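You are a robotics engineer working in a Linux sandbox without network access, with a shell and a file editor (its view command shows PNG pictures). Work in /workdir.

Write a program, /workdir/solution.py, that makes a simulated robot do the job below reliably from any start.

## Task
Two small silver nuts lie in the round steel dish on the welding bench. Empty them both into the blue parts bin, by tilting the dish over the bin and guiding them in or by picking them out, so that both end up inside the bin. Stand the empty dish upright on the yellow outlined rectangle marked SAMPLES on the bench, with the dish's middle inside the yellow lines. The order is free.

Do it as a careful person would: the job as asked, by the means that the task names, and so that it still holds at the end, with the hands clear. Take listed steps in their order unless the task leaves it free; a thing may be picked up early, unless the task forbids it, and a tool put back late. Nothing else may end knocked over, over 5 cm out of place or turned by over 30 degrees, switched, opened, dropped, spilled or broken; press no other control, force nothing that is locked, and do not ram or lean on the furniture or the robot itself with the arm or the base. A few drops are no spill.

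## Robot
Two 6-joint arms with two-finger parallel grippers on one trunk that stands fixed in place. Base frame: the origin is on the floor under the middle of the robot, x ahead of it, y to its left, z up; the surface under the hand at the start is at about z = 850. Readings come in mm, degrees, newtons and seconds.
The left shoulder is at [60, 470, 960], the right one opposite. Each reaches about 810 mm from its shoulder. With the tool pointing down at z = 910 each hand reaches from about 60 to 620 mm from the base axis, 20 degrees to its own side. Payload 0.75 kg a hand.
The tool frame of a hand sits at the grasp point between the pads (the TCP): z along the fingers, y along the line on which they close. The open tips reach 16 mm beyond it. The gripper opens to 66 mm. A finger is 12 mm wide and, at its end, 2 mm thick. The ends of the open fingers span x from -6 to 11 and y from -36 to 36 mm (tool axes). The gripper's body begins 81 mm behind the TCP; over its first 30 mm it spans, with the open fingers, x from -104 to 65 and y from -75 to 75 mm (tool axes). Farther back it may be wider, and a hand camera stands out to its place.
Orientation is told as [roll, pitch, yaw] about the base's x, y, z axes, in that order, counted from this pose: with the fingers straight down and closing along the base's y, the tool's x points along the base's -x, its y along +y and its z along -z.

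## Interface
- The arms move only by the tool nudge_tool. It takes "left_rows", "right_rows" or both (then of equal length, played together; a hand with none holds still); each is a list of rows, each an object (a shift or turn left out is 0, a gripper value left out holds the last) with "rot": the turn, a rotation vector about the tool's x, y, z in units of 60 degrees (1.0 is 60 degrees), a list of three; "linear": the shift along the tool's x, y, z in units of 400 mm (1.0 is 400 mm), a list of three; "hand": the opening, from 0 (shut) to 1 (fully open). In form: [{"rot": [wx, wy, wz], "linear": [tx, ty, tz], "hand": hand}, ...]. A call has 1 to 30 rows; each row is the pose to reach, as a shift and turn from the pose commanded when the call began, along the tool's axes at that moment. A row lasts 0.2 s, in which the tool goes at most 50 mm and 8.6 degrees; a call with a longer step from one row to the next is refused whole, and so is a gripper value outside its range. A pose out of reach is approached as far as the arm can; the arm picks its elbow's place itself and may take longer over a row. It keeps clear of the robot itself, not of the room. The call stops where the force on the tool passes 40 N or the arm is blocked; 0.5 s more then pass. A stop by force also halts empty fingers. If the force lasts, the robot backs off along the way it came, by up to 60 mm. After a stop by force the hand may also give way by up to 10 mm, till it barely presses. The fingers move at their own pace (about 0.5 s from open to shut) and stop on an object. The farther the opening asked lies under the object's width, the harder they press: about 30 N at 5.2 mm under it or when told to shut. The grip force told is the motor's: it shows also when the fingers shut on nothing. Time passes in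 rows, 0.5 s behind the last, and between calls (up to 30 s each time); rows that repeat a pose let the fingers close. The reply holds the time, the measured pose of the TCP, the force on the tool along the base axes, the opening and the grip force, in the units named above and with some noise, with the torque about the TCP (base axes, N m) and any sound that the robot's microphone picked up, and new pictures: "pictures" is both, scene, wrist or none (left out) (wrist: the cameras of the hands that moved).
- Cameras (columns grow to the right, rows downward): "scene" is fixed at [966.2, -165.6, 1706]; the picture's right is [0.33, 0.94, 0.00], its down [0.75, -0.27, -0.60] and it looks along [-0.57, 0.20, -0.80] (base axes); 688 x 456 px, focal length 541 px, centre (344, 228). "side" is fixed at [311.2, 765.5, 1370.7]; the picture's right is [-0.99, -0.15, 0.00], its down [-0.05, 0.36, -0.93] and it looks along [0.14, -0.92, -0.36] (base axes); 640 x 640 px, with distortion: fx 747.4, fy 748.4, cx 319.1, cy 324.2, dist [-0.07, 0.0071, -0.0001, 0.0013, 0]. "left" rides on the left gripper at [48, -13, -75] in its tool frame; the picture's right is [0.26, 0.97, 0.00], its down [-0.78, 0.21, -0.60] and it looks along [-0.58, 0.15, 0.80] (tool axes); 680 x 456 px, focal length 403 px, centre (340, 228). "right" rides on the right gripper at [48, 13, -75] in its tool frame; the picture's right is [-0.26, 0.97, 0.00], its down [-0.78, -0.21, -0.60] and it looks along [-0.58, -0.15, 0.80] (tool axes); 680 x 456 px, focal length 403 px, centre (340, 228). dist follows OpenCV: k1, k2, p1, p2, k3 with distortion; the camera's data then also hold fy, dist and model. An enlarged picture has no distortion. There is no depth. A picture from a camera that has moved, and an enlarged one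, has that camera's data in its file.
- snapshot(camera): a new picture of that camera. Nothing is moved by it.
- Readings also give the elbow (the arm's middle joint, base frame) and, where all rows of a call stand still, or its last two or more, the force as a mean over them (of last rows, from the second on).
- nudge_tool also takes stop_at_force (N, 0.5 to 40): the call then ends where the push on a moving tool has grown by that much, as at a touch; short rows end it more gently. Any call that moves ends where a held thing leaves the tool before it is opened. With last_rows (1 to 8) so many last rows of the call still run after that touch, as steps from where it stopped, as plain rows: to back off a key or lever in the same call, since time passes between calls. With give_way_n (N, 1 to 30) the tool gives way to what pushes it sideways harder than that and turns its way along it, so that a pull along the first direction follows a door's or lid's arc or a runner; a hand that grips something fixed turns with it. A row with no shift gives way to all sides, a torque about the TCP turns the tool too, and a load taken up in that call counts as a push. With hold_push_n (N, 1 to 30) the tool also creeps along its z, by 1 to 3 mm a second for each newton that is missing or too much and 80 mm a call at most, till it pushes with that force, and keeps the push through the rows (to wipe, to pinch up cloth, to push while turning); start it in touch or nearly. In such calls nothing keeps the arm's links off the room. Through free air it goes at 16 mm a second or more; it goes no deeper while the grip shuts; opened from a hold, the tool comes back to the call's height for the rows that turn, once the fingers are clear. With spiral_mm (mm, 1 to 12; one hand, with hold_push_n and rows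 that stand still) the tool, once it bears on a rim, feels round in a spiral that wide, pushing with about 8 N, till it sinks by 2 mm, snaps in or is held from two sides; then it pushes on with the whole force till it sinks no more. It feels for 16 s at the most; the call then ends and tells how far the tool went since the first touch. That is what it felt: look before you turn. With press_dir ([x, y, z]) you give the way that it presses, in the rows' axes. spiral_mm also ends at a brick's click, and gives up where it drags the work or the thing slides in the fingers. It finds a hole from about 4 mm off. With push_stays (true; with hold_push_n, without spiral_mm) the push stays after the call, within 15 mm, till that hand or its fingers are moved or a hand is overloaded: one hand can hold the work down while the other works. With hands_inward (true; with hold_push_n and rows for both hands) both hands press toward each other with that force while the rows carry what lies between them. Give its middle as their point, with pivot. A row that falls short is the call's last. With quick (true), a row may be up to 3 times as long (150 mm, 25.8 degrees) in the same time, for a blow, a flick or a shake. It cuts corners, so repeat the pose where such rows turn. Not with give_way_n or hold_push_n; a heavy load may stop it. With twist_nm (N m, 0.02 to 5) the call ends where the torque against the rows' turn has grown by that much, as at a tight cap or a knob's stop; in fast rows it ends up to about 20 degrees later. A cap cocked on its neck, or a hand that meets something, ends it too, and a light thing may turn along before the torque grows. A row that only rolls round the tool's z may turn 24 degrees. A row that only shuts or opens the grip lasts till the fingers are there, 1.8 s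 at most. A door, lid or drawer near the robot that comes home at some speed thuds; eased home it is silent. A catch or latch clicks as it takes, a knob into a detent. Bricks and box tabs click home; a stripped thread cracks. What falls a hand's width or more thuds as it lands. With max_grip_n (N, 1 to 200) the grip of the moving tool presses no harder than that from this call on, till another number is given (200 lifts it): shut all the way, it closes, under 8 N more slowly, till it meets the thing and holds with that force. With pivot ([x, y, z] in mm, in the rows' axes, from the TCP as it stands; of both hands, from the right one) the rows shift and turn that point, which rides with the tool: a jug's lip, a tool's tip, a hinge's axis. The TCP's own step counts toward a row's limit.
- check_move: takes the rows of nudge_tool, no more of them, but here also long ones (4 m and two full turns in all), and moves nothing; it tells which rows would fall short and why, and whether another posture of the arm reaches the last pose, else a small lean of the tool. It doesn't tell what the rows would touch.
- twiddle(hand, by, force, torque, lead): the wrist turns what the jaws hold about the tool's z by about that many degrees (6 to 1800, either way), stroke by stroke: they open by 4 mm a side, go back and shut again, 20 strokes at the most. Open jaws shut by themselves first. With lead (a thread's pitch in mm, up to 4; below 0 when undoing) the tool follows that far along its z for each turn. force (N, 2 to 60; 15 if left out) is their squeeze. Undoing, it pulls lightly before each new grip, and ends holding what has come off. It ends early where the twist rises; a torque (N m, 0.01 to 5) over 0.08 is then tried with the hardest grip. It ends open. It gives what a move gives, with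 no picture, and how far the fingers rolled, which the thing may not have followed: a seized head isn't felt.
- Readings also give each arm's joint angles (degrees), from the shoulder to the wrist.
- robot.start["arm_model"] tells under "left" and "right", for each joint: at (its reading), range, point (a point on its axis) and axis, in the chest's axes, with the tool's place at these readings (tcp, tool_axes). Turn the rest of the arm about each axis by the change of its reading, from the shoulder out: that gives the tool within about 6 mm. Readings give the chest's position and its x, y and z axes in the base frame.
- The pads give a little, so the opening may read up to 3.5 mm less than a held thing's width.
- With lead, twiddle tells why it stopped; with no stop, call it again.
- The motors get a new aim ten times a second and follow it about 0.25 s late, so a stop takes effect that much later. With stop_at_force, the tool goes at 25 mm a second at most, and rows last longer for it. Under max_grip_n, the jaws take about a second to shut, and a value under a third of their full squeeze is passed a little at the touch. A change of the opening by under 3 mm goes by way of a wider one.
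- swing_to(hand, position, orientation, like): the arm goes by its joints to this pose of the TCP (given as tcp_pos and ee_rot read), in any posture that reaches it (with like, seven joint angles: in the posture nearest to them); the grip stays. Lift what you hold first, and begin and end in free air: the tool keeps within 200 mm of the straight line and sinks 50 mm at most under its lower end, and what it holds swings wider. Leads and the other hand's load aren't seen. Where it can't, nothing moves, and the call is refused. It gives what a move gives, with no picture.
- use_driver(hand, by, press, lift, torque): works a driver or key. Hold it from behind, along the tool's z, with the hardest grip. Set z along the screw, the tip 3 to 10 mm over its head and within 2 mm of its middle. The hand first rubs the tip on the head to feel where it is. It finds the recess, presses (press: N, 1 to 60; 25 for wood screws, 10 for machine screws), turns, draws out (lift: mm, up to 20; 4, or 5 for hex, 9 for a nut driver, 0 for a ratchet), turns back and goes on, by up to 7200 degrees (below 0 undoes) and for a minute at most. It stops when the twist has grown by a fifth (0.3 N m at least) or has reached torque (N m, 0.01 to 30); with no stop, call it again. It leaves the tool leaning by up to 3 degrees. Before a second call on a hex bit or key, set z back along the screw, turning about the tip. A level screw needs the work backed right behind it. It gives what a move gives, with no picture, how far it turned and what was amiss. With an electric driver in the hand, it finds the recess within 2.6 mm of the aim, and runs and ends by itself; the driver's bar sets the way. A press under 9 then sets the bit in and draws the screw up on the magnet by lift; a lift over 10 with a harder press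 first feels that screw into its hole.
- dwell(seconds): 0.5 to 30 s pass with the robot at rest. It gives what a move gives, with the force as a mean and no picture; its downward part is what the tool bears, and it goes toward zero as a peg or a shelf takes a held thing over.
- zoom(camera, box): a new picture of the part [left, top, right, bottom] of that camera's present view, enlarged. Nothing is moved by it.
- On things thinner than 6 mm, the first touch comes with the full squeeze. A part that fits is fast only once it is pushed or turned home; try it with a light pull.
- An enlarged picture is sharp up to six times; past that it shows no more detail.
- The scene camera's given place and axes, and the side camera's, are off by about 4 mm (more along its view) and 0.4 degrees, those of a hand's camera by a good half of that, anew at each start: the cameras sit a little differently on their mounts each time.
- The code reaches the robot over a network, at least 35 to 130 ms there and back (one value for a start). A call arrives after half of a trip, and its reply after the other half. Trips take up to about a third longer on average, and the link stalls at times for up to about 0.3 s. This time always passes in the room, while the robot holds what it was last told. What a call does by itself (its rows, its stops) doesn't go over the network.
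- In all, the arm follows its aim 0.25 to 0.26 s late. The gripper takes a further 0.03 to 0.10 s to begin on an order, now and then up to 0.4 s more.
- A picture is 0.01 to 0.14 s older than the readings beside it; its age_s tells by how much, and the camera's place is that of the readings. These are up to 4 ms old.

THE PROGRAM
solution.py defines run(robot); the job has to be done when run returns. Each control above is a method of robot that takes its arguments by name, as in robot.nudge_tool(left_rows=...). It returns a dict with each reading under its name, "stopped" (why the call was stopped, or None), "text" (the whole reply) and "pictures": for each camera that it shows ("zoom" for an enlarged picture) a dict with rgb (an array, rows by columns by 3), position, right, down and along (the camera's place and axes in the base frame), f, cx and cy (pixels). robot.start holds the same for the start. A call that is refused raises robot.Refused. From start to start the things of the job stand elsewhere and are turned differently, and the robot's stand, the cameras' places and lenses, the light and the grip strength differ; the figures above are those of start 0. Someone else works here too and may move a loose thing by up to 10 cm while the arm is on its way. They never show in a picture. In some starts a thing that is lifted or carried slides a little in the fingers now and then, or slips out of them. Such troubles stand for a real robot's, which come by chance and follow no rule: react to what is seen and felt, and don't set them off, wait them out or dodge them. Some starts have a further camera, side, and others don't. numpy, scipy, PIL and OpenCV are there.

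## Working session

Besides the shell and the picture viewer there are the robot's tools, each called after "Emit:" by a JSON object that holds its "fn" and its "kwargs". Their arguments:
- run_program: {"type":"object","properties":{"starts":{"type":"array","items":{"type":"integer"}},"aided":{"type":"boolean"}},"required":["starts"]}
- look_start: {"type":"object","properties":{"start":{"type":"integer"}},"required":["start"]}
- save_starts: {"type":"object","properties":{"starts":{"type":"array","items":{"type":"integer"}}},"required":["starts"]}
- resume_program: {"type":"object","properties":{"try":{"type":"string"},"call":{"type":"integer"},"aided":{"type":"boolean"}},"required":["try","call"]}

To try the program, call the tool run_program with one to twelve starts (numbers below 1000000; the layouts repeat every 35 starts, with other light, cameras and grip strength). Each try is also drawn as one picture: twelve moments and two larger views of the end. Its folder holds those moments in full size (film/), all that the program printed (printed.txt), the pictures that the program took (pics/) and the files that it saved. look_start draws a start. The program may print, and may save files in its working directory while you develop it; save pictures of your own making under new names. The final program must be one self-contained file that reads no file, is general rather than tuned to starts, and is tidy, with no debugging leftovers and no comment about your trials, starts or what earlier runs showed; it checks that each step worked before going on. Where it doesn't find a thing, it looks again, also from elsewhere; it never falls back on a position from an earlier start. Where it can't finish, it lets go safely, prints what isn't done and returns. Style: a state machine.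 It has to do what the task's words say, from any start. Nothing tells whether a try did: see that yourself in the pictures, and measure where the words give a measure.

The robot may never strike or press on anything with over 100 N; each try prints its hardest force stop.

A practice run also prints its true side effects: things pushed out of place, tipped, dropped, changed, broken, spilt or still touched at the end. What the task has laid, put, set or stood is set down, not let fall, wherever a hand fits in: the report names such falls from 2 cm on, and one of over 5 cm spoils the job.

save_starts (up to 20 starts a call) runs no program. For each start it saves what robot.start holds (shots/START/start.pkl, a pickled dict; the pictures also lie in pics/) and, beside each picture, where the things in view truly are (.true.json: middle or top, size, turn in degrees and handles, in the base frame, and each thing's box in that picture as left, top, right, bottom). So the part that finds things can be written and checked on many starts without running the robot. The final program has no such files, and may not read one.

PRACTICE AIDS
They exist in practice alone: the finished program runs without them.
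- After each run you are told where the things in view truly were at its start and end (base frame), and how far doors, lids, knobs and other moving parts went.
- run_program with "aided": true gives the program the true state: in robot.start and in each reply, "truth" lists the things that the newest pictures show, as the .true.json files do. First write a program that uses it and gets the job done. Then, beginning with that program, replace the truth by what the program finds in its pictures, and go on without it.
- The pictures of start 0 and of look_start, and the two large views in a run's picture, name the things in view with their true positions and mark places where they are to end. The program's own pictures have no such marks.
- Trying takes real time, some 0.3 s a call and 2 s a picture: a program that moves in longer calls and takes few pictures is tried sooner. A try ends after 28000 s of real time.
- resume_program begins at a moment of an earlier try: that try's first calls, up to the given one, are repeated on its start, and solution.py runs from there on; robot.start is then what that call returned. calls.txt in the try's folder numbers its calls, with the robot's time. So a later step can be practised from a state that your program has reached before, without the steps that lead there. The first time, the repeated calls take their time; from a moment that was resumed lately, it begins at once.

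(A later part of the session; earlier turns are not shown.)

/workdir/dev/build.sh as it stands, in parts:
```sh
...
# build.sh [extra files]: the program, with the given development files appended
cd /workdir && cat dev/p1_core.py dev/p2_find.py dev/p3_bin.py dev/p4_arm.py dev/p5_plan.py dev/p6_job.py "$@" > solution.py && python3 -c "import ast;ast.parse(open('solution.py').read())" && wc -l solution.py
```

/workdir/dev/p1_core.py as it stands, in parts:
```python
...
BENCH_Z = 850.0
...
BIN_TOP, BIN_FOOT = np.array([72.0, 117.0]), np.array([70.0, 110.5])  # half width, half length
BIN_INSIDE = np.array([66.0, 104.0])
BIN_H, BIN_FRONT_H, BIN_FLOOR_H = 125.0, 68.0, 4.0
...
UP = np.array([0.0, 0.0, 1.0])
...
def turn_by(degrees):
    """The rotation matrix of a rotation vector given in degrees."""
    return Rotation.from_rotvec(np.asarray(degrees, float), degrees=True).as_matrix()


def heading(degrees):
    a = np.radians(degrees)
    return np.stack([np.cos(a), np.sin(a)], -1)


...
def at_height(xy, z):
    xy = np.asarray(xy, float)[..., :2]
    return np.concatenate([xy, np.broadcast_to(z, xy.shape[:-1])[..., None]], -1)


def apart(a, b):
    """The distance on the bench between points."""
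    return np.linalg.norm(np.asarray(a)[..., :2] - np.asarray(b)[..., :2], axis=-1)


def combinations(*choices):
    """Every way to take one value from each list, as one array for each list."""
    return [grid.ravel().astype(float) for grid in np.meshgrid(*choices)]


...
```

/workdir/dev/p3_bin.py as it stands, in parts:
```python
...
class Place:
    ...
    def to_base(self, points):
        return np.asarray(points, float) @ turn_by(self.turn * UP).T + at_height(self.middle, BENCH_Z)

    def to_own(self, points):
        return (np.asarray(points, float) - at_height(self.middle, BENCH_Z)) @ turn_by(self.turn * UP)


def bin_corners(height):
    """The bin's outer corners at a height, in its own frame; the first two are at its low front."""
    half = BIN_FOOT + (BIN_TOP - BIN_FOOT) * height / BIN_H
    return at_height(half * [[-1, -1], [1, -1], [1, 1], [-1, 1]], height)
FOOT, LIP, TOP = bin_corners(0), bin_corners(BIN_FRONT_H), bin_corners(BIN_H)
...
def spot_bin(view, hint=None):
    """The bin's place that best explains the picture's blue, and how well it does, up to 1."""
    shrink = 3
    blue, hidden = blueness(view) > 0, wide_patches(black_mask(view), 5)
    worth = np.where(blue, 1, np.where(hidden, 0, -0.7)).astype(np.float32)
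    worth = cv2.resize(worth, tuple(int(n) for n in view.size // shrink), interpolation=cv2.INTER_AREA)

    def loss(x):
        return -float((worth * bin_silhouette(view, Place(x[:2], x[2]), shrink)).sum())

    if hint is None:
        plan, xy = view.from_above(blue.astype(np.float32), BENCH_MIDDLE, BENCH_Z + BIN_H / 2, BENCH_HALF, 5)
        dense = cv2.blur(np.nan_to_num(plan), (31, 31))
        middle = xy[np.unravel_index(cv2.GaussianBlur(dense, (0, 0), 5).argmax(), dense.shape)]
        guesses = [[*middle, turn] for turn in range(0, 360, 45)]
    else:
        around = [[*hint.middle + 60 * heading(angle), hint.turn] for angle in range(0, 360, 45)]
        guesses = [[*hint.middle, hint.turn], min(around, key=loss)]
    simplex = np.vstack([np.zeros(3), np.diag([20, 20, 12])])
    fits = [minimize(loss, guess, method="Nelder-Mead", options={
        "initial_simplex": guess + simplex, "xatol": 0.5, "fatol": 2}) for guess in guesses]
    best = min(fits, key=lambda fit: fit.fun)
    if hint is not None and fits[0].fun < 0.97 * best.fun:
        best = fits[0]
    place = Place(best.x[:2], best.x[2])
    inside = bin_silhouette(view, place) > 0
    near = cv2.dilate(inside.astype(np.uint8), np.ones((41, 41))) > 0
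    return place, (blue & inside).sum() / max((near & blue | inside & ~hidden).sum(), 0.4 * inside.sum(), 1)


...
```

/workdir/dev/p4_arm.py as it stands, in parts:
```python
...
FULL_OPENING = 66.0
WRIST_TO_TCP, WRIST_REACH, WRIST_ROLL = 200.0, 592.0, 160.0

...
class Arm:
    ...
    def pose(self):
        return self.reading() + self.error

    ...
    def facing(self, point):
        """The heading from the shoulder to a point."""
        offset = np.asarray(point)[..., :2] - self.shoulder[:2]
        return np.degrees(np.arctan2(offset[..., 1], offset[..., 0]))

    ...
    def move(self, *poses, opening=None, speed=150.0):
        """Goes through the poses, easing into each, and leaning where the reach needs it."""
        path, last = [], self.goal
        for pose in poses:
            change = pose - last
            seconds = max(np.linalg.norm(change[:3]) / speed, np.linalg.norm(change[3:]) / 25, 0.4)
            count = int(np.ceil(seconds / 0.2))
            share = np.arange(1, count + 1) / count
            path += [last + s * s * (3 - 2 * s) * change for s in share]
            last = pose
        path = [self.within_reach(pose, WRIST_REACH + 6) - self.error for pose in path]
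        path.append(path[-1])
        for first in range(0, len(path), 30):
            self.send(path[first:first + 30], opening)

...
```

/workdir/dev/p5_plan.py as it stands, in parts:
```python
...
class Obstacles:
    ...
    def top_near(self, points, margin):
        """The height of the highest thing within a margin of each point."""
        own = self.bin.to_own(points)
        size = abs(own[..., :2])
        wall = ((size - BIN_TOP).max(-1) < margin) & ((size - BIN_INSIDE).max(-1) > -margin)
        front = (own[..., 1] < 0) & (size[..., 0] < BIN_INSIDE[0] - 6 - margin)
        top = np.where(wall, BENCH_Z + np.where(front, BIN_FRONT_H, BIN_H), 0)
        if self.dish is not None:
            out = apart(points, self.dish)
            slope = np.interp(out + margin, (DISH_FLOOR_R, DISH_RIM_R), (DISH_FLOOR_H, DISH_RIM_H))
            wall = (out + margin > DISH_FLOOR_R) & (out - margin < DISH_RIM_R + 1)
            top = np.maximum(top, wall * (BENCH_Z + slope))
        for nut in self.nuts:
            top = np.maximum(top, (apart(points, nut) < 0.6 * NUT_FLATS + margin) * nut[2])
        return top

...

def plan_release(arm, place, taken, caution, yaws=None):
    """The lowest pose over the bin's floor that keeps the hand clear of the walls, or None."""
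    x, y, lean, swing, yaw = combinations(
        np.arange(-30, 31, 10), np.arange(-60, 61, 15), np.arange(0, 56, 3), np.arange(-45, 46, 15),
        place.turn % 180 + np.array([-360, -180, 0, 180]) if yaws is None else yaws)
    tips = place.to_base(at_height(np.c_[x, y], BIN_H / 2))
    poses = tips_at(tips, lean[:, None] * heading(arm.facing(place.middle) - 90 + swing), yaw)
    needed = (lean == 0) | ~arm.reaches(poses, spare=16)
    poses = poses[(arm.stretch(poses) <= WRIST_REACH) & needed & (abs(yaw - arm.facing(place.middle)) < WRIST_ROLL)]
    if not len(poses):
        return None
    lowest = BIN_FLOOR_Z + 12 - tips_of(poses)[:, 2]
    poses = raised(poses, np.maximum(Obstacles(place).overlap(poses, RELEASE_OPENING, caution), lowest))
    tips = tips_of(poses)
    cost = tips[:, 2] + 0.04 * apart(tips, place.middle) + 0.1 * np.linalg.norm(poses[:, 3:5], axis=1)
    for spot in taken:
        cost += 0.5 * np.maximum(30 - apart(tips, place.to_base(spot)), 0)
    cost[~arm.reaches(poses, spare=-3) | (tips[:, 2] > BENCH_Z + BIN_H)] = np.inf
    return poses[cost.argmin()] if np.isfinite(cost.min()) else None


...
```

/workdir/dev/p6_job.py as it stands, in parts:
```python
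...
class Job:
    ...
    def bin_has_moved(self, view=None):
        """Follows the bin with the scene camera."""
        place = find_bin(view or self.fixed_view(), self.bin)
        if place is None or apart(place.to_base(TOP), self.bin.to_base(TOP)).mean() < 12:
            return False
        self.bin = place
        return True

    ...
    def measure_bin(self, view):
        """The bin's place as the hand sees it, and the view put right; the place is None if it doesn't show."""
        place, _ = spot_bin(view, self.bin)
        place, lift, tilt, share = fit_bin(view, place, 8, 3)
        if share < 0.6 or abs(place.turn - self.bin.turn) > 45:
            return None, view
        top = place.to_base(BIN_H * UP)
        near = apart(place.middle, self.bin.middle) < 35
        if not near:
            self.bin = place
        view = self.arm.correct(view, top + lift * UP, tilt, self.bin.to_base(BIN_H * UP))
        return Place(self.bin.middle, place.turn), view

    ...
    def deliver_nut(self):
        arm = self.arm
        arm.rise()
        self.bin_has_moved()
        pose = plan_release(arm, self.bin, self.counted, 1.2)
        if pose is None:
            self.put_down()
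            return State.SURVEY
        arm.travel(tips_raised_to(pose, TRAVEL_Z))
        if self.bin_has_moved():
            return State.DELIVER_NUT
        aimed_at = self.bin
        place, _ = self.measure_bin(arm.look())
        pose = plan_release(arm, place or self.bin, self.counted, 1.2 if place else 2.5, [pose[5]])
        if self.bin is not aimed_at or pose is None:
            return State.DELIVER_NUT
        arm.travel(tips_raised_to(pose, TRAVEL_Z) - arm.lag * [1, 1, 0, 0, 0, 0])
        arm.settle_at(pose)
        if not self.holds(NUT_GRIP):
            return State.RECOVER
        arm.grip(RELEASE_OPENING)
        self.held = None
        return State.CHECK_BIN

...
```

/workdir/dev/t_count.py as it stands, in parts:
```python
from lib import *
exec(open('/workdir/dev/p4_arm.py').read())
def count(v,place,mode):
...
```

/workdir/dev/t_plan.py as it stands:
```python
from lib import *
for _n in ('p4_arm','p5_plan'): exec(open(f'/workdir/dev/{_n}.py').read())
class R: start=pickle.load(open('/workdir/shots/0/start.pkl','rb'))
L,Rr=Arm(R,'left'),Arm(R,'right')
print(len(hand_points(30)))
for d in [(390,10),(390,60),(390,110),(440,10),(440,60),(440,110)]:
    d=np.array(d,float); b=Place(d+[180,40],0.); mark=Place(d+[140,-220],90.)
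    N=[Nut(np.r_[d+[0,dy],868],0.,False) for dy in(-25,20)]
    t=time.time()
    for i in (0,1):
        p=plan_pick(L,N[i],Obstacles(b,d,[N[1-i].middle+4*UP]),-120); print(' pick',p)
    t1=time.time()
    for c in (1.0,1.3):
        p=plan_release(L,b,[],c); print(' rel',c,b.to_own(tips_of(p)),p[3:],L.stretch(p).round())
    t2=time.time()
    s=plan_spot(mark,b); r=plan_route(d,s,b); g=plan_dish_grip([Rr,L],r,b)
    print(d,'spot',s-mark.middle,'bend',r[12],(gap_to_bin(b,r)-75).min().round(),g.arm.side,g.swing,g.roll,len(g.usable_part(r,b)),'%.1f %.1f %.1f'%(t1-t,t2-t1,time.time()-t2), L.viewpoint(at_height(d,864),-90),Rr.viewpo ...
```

```bash
cd /workdir && python3 - <<'E'
s=open('dev/p3_bin.py').read()
s=s.replace('''        around = [[*hint.middle + 60 * heading(angle), hint.turn] for angle in range(0, 360, 45)]
        guesses = [[*hint.middle, hint.turn], min(around, key=loss)]
''','''        around = [[*hint.middle + 60 * heading(angle), hint.turn] for angle in range(0, 360, 45)]
        guesses = [[*hint.middle, hint.turn], [*hint.middle, hint.turn + 180], min(around, key=loss)]
''')
s=s.replace('''    if hint is not None and fits[0].fun < 0.97 * best.fun:
        best = fits[0]
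''','''    if hint is not None:
        unmoved = min(fits[:2], key=lambda fit: fit.fun)
        best = unmoved if unmoved.fun < 0.97 * best.fun else best
''')
s=s.replace('''        return (np.asarray(points, float) - at_height(self.middle, BENCH_Z)) @ turn_by(self.turn * UP)
''','''        return (np.asarray(points, float) - at_height(self.middle, BENCH_Z)) @ turn_by(self.turn * UP)

    def turned_from(self, other):
        """The angle between two oblongs, whichever end of them is the front."""
        return abs((self.turn - other.turn + 90) % 180 - 90)
''')
open('dev/p3_bin.py','w').write(s)

s=open('dev/p4_arm.py').read()
s=s.replace('''WRIST_TO_TCP, WRIST_REACH, WRIST_ROLL = 200.0, 592.0, 160.0''','''WRIST_TO_TCP, WRIST_ROLL = 200.0, 163.0
WRIST_REACH = 578.0  # short of a straight elbow, where the joints' friction would read as a large force''')
s=s.replace('WRIST_REACH + 6','WRIST_REACH + 4')
open('dev/p4_arm.py','w').write(s)

s=open('dev/p5_plan.py').read()
s=s.replace('''        own = self.bin.to_own(points)
        size = abs(own[..., :2])
        wall = ((size - BIN_TOP).max(-1) < margin) & ((size - BIN_INSIDE).max(-1) > -margin)
        front = (own[..., 1] < 0) & (size[..., 0] < BIN_INSIDE[0] - 6 - margin)
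        top = np.where(wall, BENCH_Z + np.where(front, BIN_FRONT_H, BIN_H), 0)
''','''        out = abs(self.bin.to_own(points)[..., :2])
        wall = ((out - BIN_TOP).max(-1) < margin) & ((out - BIN_INSIDE).max(-1) > -margin)
        top = wall * (BENCH_Z + BIN_H)
''')
i=s.index('def plan_release'); j=s.index('    tips = place.to_base(at_height(np.c_[x, y]')
s=s[:i]+'''def plan_release(arm, place, taken, caution):
    """The lowest pose over the bin's floor that keeps the hand clear of the walls, or None.

    The fingers close along the bin, and the camera is on the far side, whence it looks straight in.
    """
    backward = arm.facing(place.middle) + 180 * np.array([-1, 1])
    x, y, lean, swing, square, askew = combinations(
        np.arange(-30, 31, 10), np.arange(-60, 61, 15), np.arange(0, 60, 3), np.arange(-45, 46, 15),
        backward + (place.turn - backward + 90) % 180 - 90, (-15, 0, 15))
    yaw = square + askew
'''+s[j:]
open('dev/p5_plan.py','w').write(s)

s=open('dev/p6_job.py').read()
s=s.replace('''        if place is None or apart(place.to_base(TOP), self.bin.to_base(TOP)).mean() < 12:''','''        if place is None or apart(place.middle, self.bin.middle) < 12 and place.turned_from(self.bin) < 6:''')
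s=s.replace('''        if share < 0.6 or abs(place.turn - self.bin.turn) > 45:
            return None, view''','''        if share < 0.6:
            return None, view''')
s=s.replace("1.2 if place else 2.5, [pose[5]])","1.2 if place else 2.5)")
open('dev/p6_job.py','w').write(s)
E
cd dev; python3 t_plan.py | cut -c1-170
```

```text
380
 pick [390.  -14.6 880.3 -12.   -0.  -90. ]
 pick [390.  27. 880.   0.   0. -90.]
 rel 1.0 [ 0.  45.  59.9] [  -8.7  -19.1 -180. ] 575.0
 rel 1.3 [ 0.  45.  67.2] [  -8.7  -19.1 -180. ] 577.0
[390.  10.] spot [ 0. -1.] bend [ 360.  -130.5] 33.0 right 0 -90 25 0.3 0.5 0.1 [ 386.7   81.4 1026.1   -1.6   -1.2  -90. ] [ 315.1   19.8 1025.7    9.9   -6.8  -34.5]
 pick [ 387.4   33.5  880.     0.    -0.  -150. ]
 pick [ 387.4   78.5  880.     0.    -0.  -150. ]
 rel 1.0 [-10.   60.   42.5] [   1.9  -11.9 -180. ] 571.0
 rel 1.3 [ 0.  45.  51.2] [  -1.6  -14.9 -180. ] 573.0
[390.  60.] spot [ 0. -1.] bend [360.  -80.5] 33.0 right 0 -90 25 0.2 0.5 0.1 [ 390.   125.8 1026.    -0.    -0.   -90. ] [ 303.4   52.2 1025.2   15.3   -9.5  -31.9]
 pick [390.  82. 880.   0.   0. -90.]
 pick [ 387.4  128.5  880.     0.    -0.  -150. ]
 rel 1.0 [-20.    0.   36.9] [  -8.    -4.2 -180. ] 571.0
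 rel 1.3 [-20.   45.   41.3] [   0.7   -2.9 -180. ] 570.0
[390. 110.] spot [ 0. -1.] bend [360.  -30.5] 33.0 right 0 -90 25 0.2 0.9 0.1 [ 390.   175.8 1026.    -0.    -0.   -90. ] [ 291.7   83.6 1024.6   20.9  -11.9  -29.6]
 pick [440.  -11.2 879.8 -24.   -0.  -90. ]
 pick [440.   30.4 880.3 -12.   -0.  -90. ]
 rel 1.0 [30.  45.  86.4] [  -5.4  -44.7 -180. ] 578.0
 rel 1.3 [10.  15.  91.6] [ -23.4  -31.2 -195. ] 580.0
[440.  10.] spot [ 0. -1.] bend [ 410.  -130.5] 33.0 right 0 -90 25 0.2 0.4 0.1 [ 429.    92.3 1026.2   -4.6   -3.8  -90. ] [ 357.5   16.3 1025.4   12.5   -9.9  -38.4]
 pick [440.   34.3 880.3  -8.   -0.  -90. ]
 pick [ 437.4   78.5  880.     0.    -0.  -150. ]
 rel 1.0 [10.  45.  65.8] [  -8.5  -25.6 -180. ] 577.0
 rel 1.3 [10.  45.  73.7] [  -8.5  -25.6 -180. ] 579.0
[440.  60.] spot [ 0. -1.] bend [410.  -80.5] 33.0 right 0 -90 25 0.2 0.6 0.1 [ 440.   125.8 1026.    -0.    -0.   -90. ] [ 344.2   48.7 1024.8   17.9  -12.8  -35.6]
 pick [440.  82. 880.   0.   0. -90.]
 pick [ 437.4  128.5  880.     0.    -0.  -150. ]
 rel 1.0 [ 0.  45.  53.3] [  -4.6  -17.4 -180. ] 575.0
 rel 1.3 [ 0.  45.  57.3] [  -4.6  -17.4 -180. ] 576.0
[440. 110.] spot [ 0. -1.] bend [410.  -30.5] 33.0 right 0 -90 25 0.2 0.3 0.1 [ 440.   175.8 1026.    -0.    -0.   -90. ] [ 330.6   79.9 1024.1   23.4  -15.3  -33.2]
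```

```bash
cd /workdir; ls; ls dev; cat dev/build.sh; cat dev/p1_core.py dev/p2_find.py
```

```text
dev
dev_old
lsstarts.py
pics
runs
shots
solution.py
start0
base.py
build.sh
crop.py
hooks.py
lib.py
log.py
mont.py
p1_core.py
p2_find.py
p3_bin.py
p4_arm.py
p5_plan.py
p6_job.py
reach.py
reach2.py
show.py
sumup.sh
t_bindims.py
t_binw.py
t_count.py
t_dims.py
t_dish0.py
t_droop.py
t_mount.py
t_nuts.py
t_plan.py
t_scene.py
t_tips.py
util.py
x1.py
#!/bin/sh
# build.sh [extra files]: the program, with the given development files appended
cd /workdir && cat dev/p1_core.py dev/p2_find.py dev/p3_bin.py dev/p4_arm.py dev/p5_plan.py dev/p6_job.py "$@" > solution.py && python3 -c "import ast;ast.parse(open('solution.py').read())" && wc -l solution.py
"""Picks the two nuts out of the steel dish, lays them in the blue bin, and stands the dish on SAMPLES."""
import copy
from collections import Counter
from dataclasses import dataclass
from enum import Enum, auto

import cv2
import numpy as np
from scipy.ndimage import gaussian_filter1d, map_coordinates, maximum_filter
from scipy.optimize import least_squares, minimize
from scipy.signal import fftconvolve
from scipy.spatial.transform import Rotation

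# The things of the job: lengths in mm, heights above the bench.
BENCH_Z = 850.0
BENCH_MIDDLE, BENCH_HALF = np.array([520.0, 40.0]), 460.0
DISH_RIM_R, DISH_RIM_H = 74.6, 41.3
DISH_FLOOR_R, DISH_FLOOR_H = 63.1, 14.0
NUT_COUNT, NUT_FLATS, NUT_HOLE, NUT_H = 2, 17.0, 6.8, 8.0
BIN_TOP, BIN_FOOT = np.array([72.0, 117.0]), np.array([70.0, 110.5])  # half width, half length
BIN_INSIDE = np.array([66.0, 104.0])
BIN_H, BIN_FRONT_H, BIN_FLOOR_H = 125.0, 68.0, 4.0
MARK_HALF = np.array([82.0, 55.0])  # to the middle of the yellow lines

DISH_FLOOR_Z, BIN_FLOOR_Z = BENCH_Z + DISH_FLOOR_H, BENCH_Z + BIN_FLOOR_H
TRAVEL_Z = BENCH_Z + BIN_H + 45  # fingertips at this height pass over everything

UP = np.array([0.0, 0.0, 1.0])


# ---------------------------------------------------------------- geometry and pictures


def turn_by(degrees):
    """The rotation matrix of a rotation vector given in degrees."""
    return Rotation.from_rotvec(np.asarray(degrees, float), degrees=True).as_matrix()


def heading(degrees):
    a = np.radians(degrees)
    return np.stack([np.cos(a), np.sin(a)], -1)


def unit(v):
    return v / (np.linalg.norm(v, axis=-1, keepdims=True) + 1e-9)


def at_height(xy, z):
    xy = np.asarray(xy, float)[..., :2]
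    return np.concatenate([xy, np.broadcast_to(z, xy.shape[:-1])[..., None]], -1)


def apart(a, b):
    """The distance on the bench between points."""
    return np.linalg.norm(np.asarray(a)[..., :2] - np.asarray(b)[..., :2], axis=-1)


def combinations(*choices):
    """Every way to take one value from each list, as one array for each list."""
    return [grid.ravel().astype(float) for grid in np.meshgrid(*choices)]


def along_segments(starts, ends, count):
    """Points spread along straight segments, and the segments' directions there."""
    starts, ends = np.asarray(starts, float), np.asarray(ends, float)
    share = np.linspace(0.12, 0.88, count)[None, :, None]
    points = starts[:, None] + share * (ends - starts)[:, None]
    return points.reshape(-1, 3), np.repeat(unit(ends - starts), count, 0)


class View:
    """A picture with its camera."""

    def __init__(self, picture):
        self.rgb = np.asarray(picture["rgb"])
        self.grey = self.rgb.mean(2, dtype=np.float32)
        self.position = np.array(picture["position"], float)
        self.axes = np.array([picture[k] for k in ("right", "down", "along")], float)
        self.focal = np.array([picture["f"], picture.get("fy", picture["f"])], float)
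        self.centre = np.array([picture["cx"], picture["cy"]], float) - 0.5
        self.radial = np.array(picture.get("dist", [0.0, 0.0]), float)[:2]
        self.size = np.array(self.grey.shape[::-1])

    def project(self, points):
        local = (np.asarray(points, float) - self.position) @ self.axes.T
        xy = local[..., :2] / np.maximum(local[..., 2:], 1e-3)
        r2 = np.minimum((xy * xy).sum(-1, keepdims=True), 1.0)
        return self.centre + self.focal * xy * (1 + self.radial[0] * r2 + self.radial[1] * r2 * r2)

    def shows(self, points, border=2):
        uv = self.project(points)
        return ((uv >= border) & (uv <= self.size - 1 - border)).all(-1)

    def pixels_per_mm(self, points):
        return self.focal[0] / np.maximum((np.asarray(points) - self.position) @ self.axes[2], 1.0)

    def from_above(self, image, middle, z, half, step):
        """The image redrawn as a square map of the plane at height z, and the map's x, y."""
        steps = np.arange(-half, half + step / 2, step)
        xy = np.stack(np.meshgrid(steps, steps), -1) + np.asarray(middle)[:2]
        uv = self.project(at_height(xy, z)).astype(np.float32)
        shrink = step * self.pixels_per_mm(at_height(middle, z))
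        if shrink > 1.3:
            image = cv2.GaussianBlur(image, (0, 0), min(0.4 * shrink, 4.0))
        return cv2.remap(image, uv[..., 0], uv[..., 1], cv2.INTER_LINEAR, borderValue=np.nan), xy

    def shifted(self, shift, turn=(0, 0, 0), about=(0, 0, 0)):
        """The same picture with its camera turned about a point and then shifted."""
        other, rotation = copy.copy(self), turn_by(turn)
        other.position = rotation @ (self.position - about) + about + shift
        other.axes = self.axes @ rotation.T
        return other


def edge_directions(image, faint=2.0):
    """Each pixel's edge as a complex number: twice the edge's angle, length from 0 to 1."""
    smooth = cv2.GaussianBlur(image, (0, 0), 1.0)
    slope = np.nan_to_num(cv2.Sobel(smooth, cv2.CV_32F, 1, 0) + 1j * cv2.Sobel(smooth, cv2.CV_32F, 0, 1)) / 8
    return slope * slope / (abs(slope) ** 2 + faint ** 2)


def outline_match(edges, points, directions, step, blur=0.8):
    """For every place on a map: how well the edges round it follow a flat outline, up to 1."""
    cells = points[:, :2] / step
    half = int(abs(cells).max() + 4)
    wanted = np.conj((directions[:, 1] - 1j * directions[:, 0]) ** 2) / len(points)
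    kernel = np.zeros((2 * half + 1, 2 * half + 1), np.complex64)
    index = np.rint(half - cells).astype(int)
    np.add.at(kernel, (index[:, 1], index[:, 0]), wanted)
    return cv2.GaussianBlur(fftconvolve(edges, kernel, "same").real, (0, 0), blur)


def fit_edges(view, image, outline, guess, spread, reaches, faint=3.0):
    """Fits the numbers of a model so that its outline lies on the image's edges.

    outline(numbers) gives points, their directions and their kinds: 1 for a step in
    brightness, 2 for a thin bright line, 0 for a hidden point. spread tells how far each
    number may be from the guess, reaches how far (mm) to search in each round. Returns the
    numbers and the share of the points in view that found their edge.
    """
    guess = np.array(guess, float)
    numbers, share = guess.copy(), 0.0
    for reach in reaches:
        points, directions, kinds = outline(numbers)
        uv, scale = view.project(points), view.pixels_per_mm(points)
        along = unit(view.project(points + 0.1 * directions) - uv)
        across = along[:, ::-1] * [1, -1]
        seen = (kinds > 0) & view.shows(points, 5)
        if seen.sum() < 8:
            return numbers, 0.0
        pixels = np.median(scale[seen])
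        search = max(reach * pixels, 2.0)
        offsets = np.arange(-int(2 * search) - 8, int(2 * search) + 9) / 2
        probes = uv[:, None, None] + offsets[:, None, None] * across[:, None, None]
        probes = probes + np.arange(-2, 3)[:, None] * along[:, None, None]
        profile = map_coordinates(image, [probes[..., 1], probes[..., 0]], order=1, mode="nearest")
        seen &= np.isfinite(profile).all((1, 2))
        profile = np.nan_to_num(profile)
        width = np.clip(0.9 * pixels, 2.0, 4.0)
        step = 2 * abs(gaussian_filter1d(profile.mean(2), 2.0, axis=1, order=1))
        line = -2 * width * gaussian_filter1d(profile.mean(2), width, axis=1, order=2)
        askew = abs(np.gradient(gaussian_filter1d(profile, 2.0, axis=1), axis=2).mean(2))
        strength = np.maximum(np.where(kinds[:, None] == 2, line, step) - 2 * askew, 0)
        peaks = (strength == maximum_filter(strength, (1, 5))) & (abs(offsets) <= search)
        best = (np.sqrt(strength) * peaks * np.exp(-0.5 * (offsets / search) ** 2)).argmax(1)
        weight = seen * np.minimum((strength * peaks)[np.arange(len(best)), best] / faint, 1)
        found = uv + offsets[best, None] * across

        def misses(x):
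            return ((view.project(outline(x)[0]) - found) * across).sum(1)

        def residuals(x):
            off = misses(x) / max(search / 5, 0.7)
            softened = np.sign(off) * np.sqrt(np.log1p(off * off))
            return np.r_[weight * softened * np.sqrt(100 / len(off)), (x - guess) / spread]

        numbers = least_squares(residuals, numbers, x_scale=np.minimum(spread, 1), max_nfev=12).x
        share = ((abs(misses(numbers)) < max(1.2, 0.5 * pixels)) & (weight > 0.5)).sum() / max(seen.sum(), 0.5 * (kinds > 0).sum())
    return numbers, share


# ---------------------------------------------------------------- seeing the dish and the nuts

def dish_outline(view, centre, tilt=(0, 0)):
    """The rim and the floor's edge of a dish whose floor has its middle at centre."""
    out = at_height(heading(np.arange(0, 360, 3)), 0)
    rotation = turn_by([*tilt, 0])
    rim = (out * DISH_RIM_R + UP * (DISH_RIM_H - DISH_FLOOR_H)) @ rotation.T + centre
    floor = (out * DISH_FLOOR_R) @ rotation.T + centre
    sight = view.position - floor
    open_to_view = (sight * out).sum(1) < 0.3 * sight[:, 2]
    round_about = np.cross(UP, out) @ rotation.T
    return (np.vstack([rim, floor]), np.vstack([round_about, round_about]),
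            np.r_[np.full(len(rim), 2), open_to_view.astype(int)])


def blueness(view):
    """Above zero on the bin's blue, below zero on the bench."""
    red, green, blue = view.rgb.astype(np.float32).transpose(2, 0, 1)
    return 100 * np.minimum(0.7 * blue - red - 5, 2 * (0.87 * blue - green)) / (blue + 20)


def wide_patches(mask, width):
    """The mask without what is narrower than that, and with a small border."""
    mask = cv2.morphologyEx(mask.astype(np.uint8), cv2.MORPH_OPEN, np.ones((width, width)))
    return cv2.dilate(mask, np.ones((5, 5))) > 0


def black_mask(view):
    """Where the robot's black parts hide the bench."""
    brightest = cv2.GaussianBlur(view.rgb, (0, 0), 1.5).max(2)
    return (brightest < 0.36 * np.percentile(brightest, 85)) & (blueness(view) < 0)


def steel_only(view):
    """The grey picture without the robot and the bin."""
    return np.where(wide_patches(black_mask(view) | (blueness(view) > 0), 21), np.float32(np.nan), view.grey)


def spot_dish(view, middle, half, lifts=(0,)):
    """The best match of the dish's two circles: its score and the middle of the floor."""
    step, best, image = 1.5, (0.0, None), steel_only(view)
    out = at_height(heading(np.arange(0, 360, 1.5)), 0)
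    for lift in lifts:
        match = 0
        for radius, height in ((DISH_RIM_R, DISH_RIM_H), (DISH_FLOOR_R, DISH_FLOOR_H)):
            plan, xy = view.from_above(image, middle, BENCH_Z + height + lift, half + 85, step)
            match = match + outline_match(edge_directions(plan), out * radius, np.cross(UP, out), step, 1.2) / 2
        match[abs(xy - middle[:2]).max(-1) > half] = 0
        cell = np.unravel_index(match.argmax(), match.shape)
        if match[cell] > best[0]:
            best = (match[cell], at_height(xy[cell], DISH_FLOOR_Z + lift))
    return best


def fit_dish(view, centre, lift_spread, tilt_spread):
    """The middle of the dish's floor, its tilt, and the share of its edges that were found."""
    image, best = steel_only(view), (centre, np.zeros(2), 0.0)
    spread = np.array([20, 20, lift_spread, tilt_spread, tilt_spread])
    for tilt in [(0, 0), *(tilt_spread * heading(np.arange(0, 360, 60)))]:
        numbers, share = fit_edges(view, image, lambda x: dish_outline(view, x[:3], x[3:]),
                                   [*centre, *tilt], spread, (4, 3, 2, 1.2), faint=2.0)
        if share > best[2]:
            best = (numbers[:3], numbers[3:], share)
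        if share > 0.85:
            break
    return best


def find_dish(view, middle=BENCH_MIDDLE, half=BENCH_HALF - 85):
    """The middle of the dish's floor in a picture from afar, or None."""
    score, centre = spot_dish(view, middle, half)
    if score < 0.24:
        return None
    centre, _, share = fit_dish(view, centre, 2, 0.2)
    return at_height(centre, DISH_FLOOR_Z) if share > 0.4 else None


@dataclass
class Nut:
    middle: np.ndarray
    turn: float  # the heading that one of its flats faces, or of its hole where it stands on edge
    on_edge: bool
    score: float = 0.0

    @property
    def repeat(self):
        """After how many degrees it looks the same."""
        return 180 if self.on_edge else 60

    @property
    def half_height(self):
        return (NUT_FLATS if self.on_edge else NUT_H) / 2

    @property
    def floor_z(self):
        return self.middle[2] - self.half_height

    def outline(self, camera, count=8):
        """Its edges, their directions, and whether they show from the camera."""
        rotation = turn_by(self.turn * UP) @ turn_by([0, 90 * self.on_edge, 0])
        eye = unit(camera - self.middle) @ rotation
        corners = at_height(heading(30 + 60 * np.arange(7)), 0) / np.sqrt(3)
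        outer, hole, front = corners * NUT_FLATS, corners * NUT_HOLE, np.copysign(NUT_H / 2, eye[2]) * UP
        flats, face = heading(60 + 60 * np.arange(6)) @ eye[:2] > 0.14, np.full(6, abs(eye[2]) > 0.2)
        starts = np.vstack([outer[:-1] + front, hole[:-1] + front, outer[:-1] - front, outer[:-1] - front])
        ends = np.vstack([outer[1:] + front, hole[1:] + front, outer[1:] - front, outer[:-1] + front])
        shows = np.r_[face | flats, face, flats, (flats | np.roll(flats, 1)) & self.on_edge]
        points, directions = along_segments(starts, ends, count)
        return points @ rotation.T + self.middle, directions @ rotation.T, np.repeat(shows.astype(int), count)


def spot_nuts(view, image, floor_point, half, on_edge=False):
    """The places round a point of a level floor that look most like a nut, the best first."""
    step = 0.45
    kind = Nut(floor_point, 0, on_edge)
    middle = floor_point + kind.half_height * UP
    plan, xy = view.from_above(image, middle, middle[2], half + 16, step)
    edges = edge_directions(plan, 1.5)
    sight = view.position - middle
    onto_plan = np.eye(3) - np.outer(UP, sight / sight[2])
    turns, matches = np.arange(0, kind.repeat, 10.0), []
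    for turn in turns:
        points, directions, shows = Nut(middle, turn, on_edge).outline(view.position, 16)
        matches.append(outline_match(edges, (points - middle)[shows > 0] @ onto_plan,
                                     unit(directions[shows > 0] @ onto_plan), step, 1.0))
    match = np.max(matches, 0) * (apart(xy, middle) <= half)
    nuts = []
    while len(nuts) < 4 and match.max() > 0.05:
        cell = np.unravel_index(match.argmax(), match.shape)
        turn = turns[np.argmax([one[cell] for one in matches])]
        nuts.append(Nut(at_height(xy[cell], middle[2]), turn, on_edge, float(match[cell])))
        match[apart(xy, xy[cell]) < NUT_FLATS - 2] = 0
    return nuts


def fit_nut(view, nut):
    """The nut placed exactly on its edges, and the share of them that were found."""
    shows = nut.outline(view.position)[2]

    def placed(x):
        return Nut(at_height(x[:2], nut.middle[2]), x[2], nut.on_edge, nut.score)

    numbers, share = fit_edges(view, view.grey, lambda x: (*placed(x).outline(view.position)[:2], shows),
                               [*nut.middle[:2], nut.turn], np.array([5, 5, 10]), (1.0, 0.6), faint=2.0)
    return placed(numbers), share
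```

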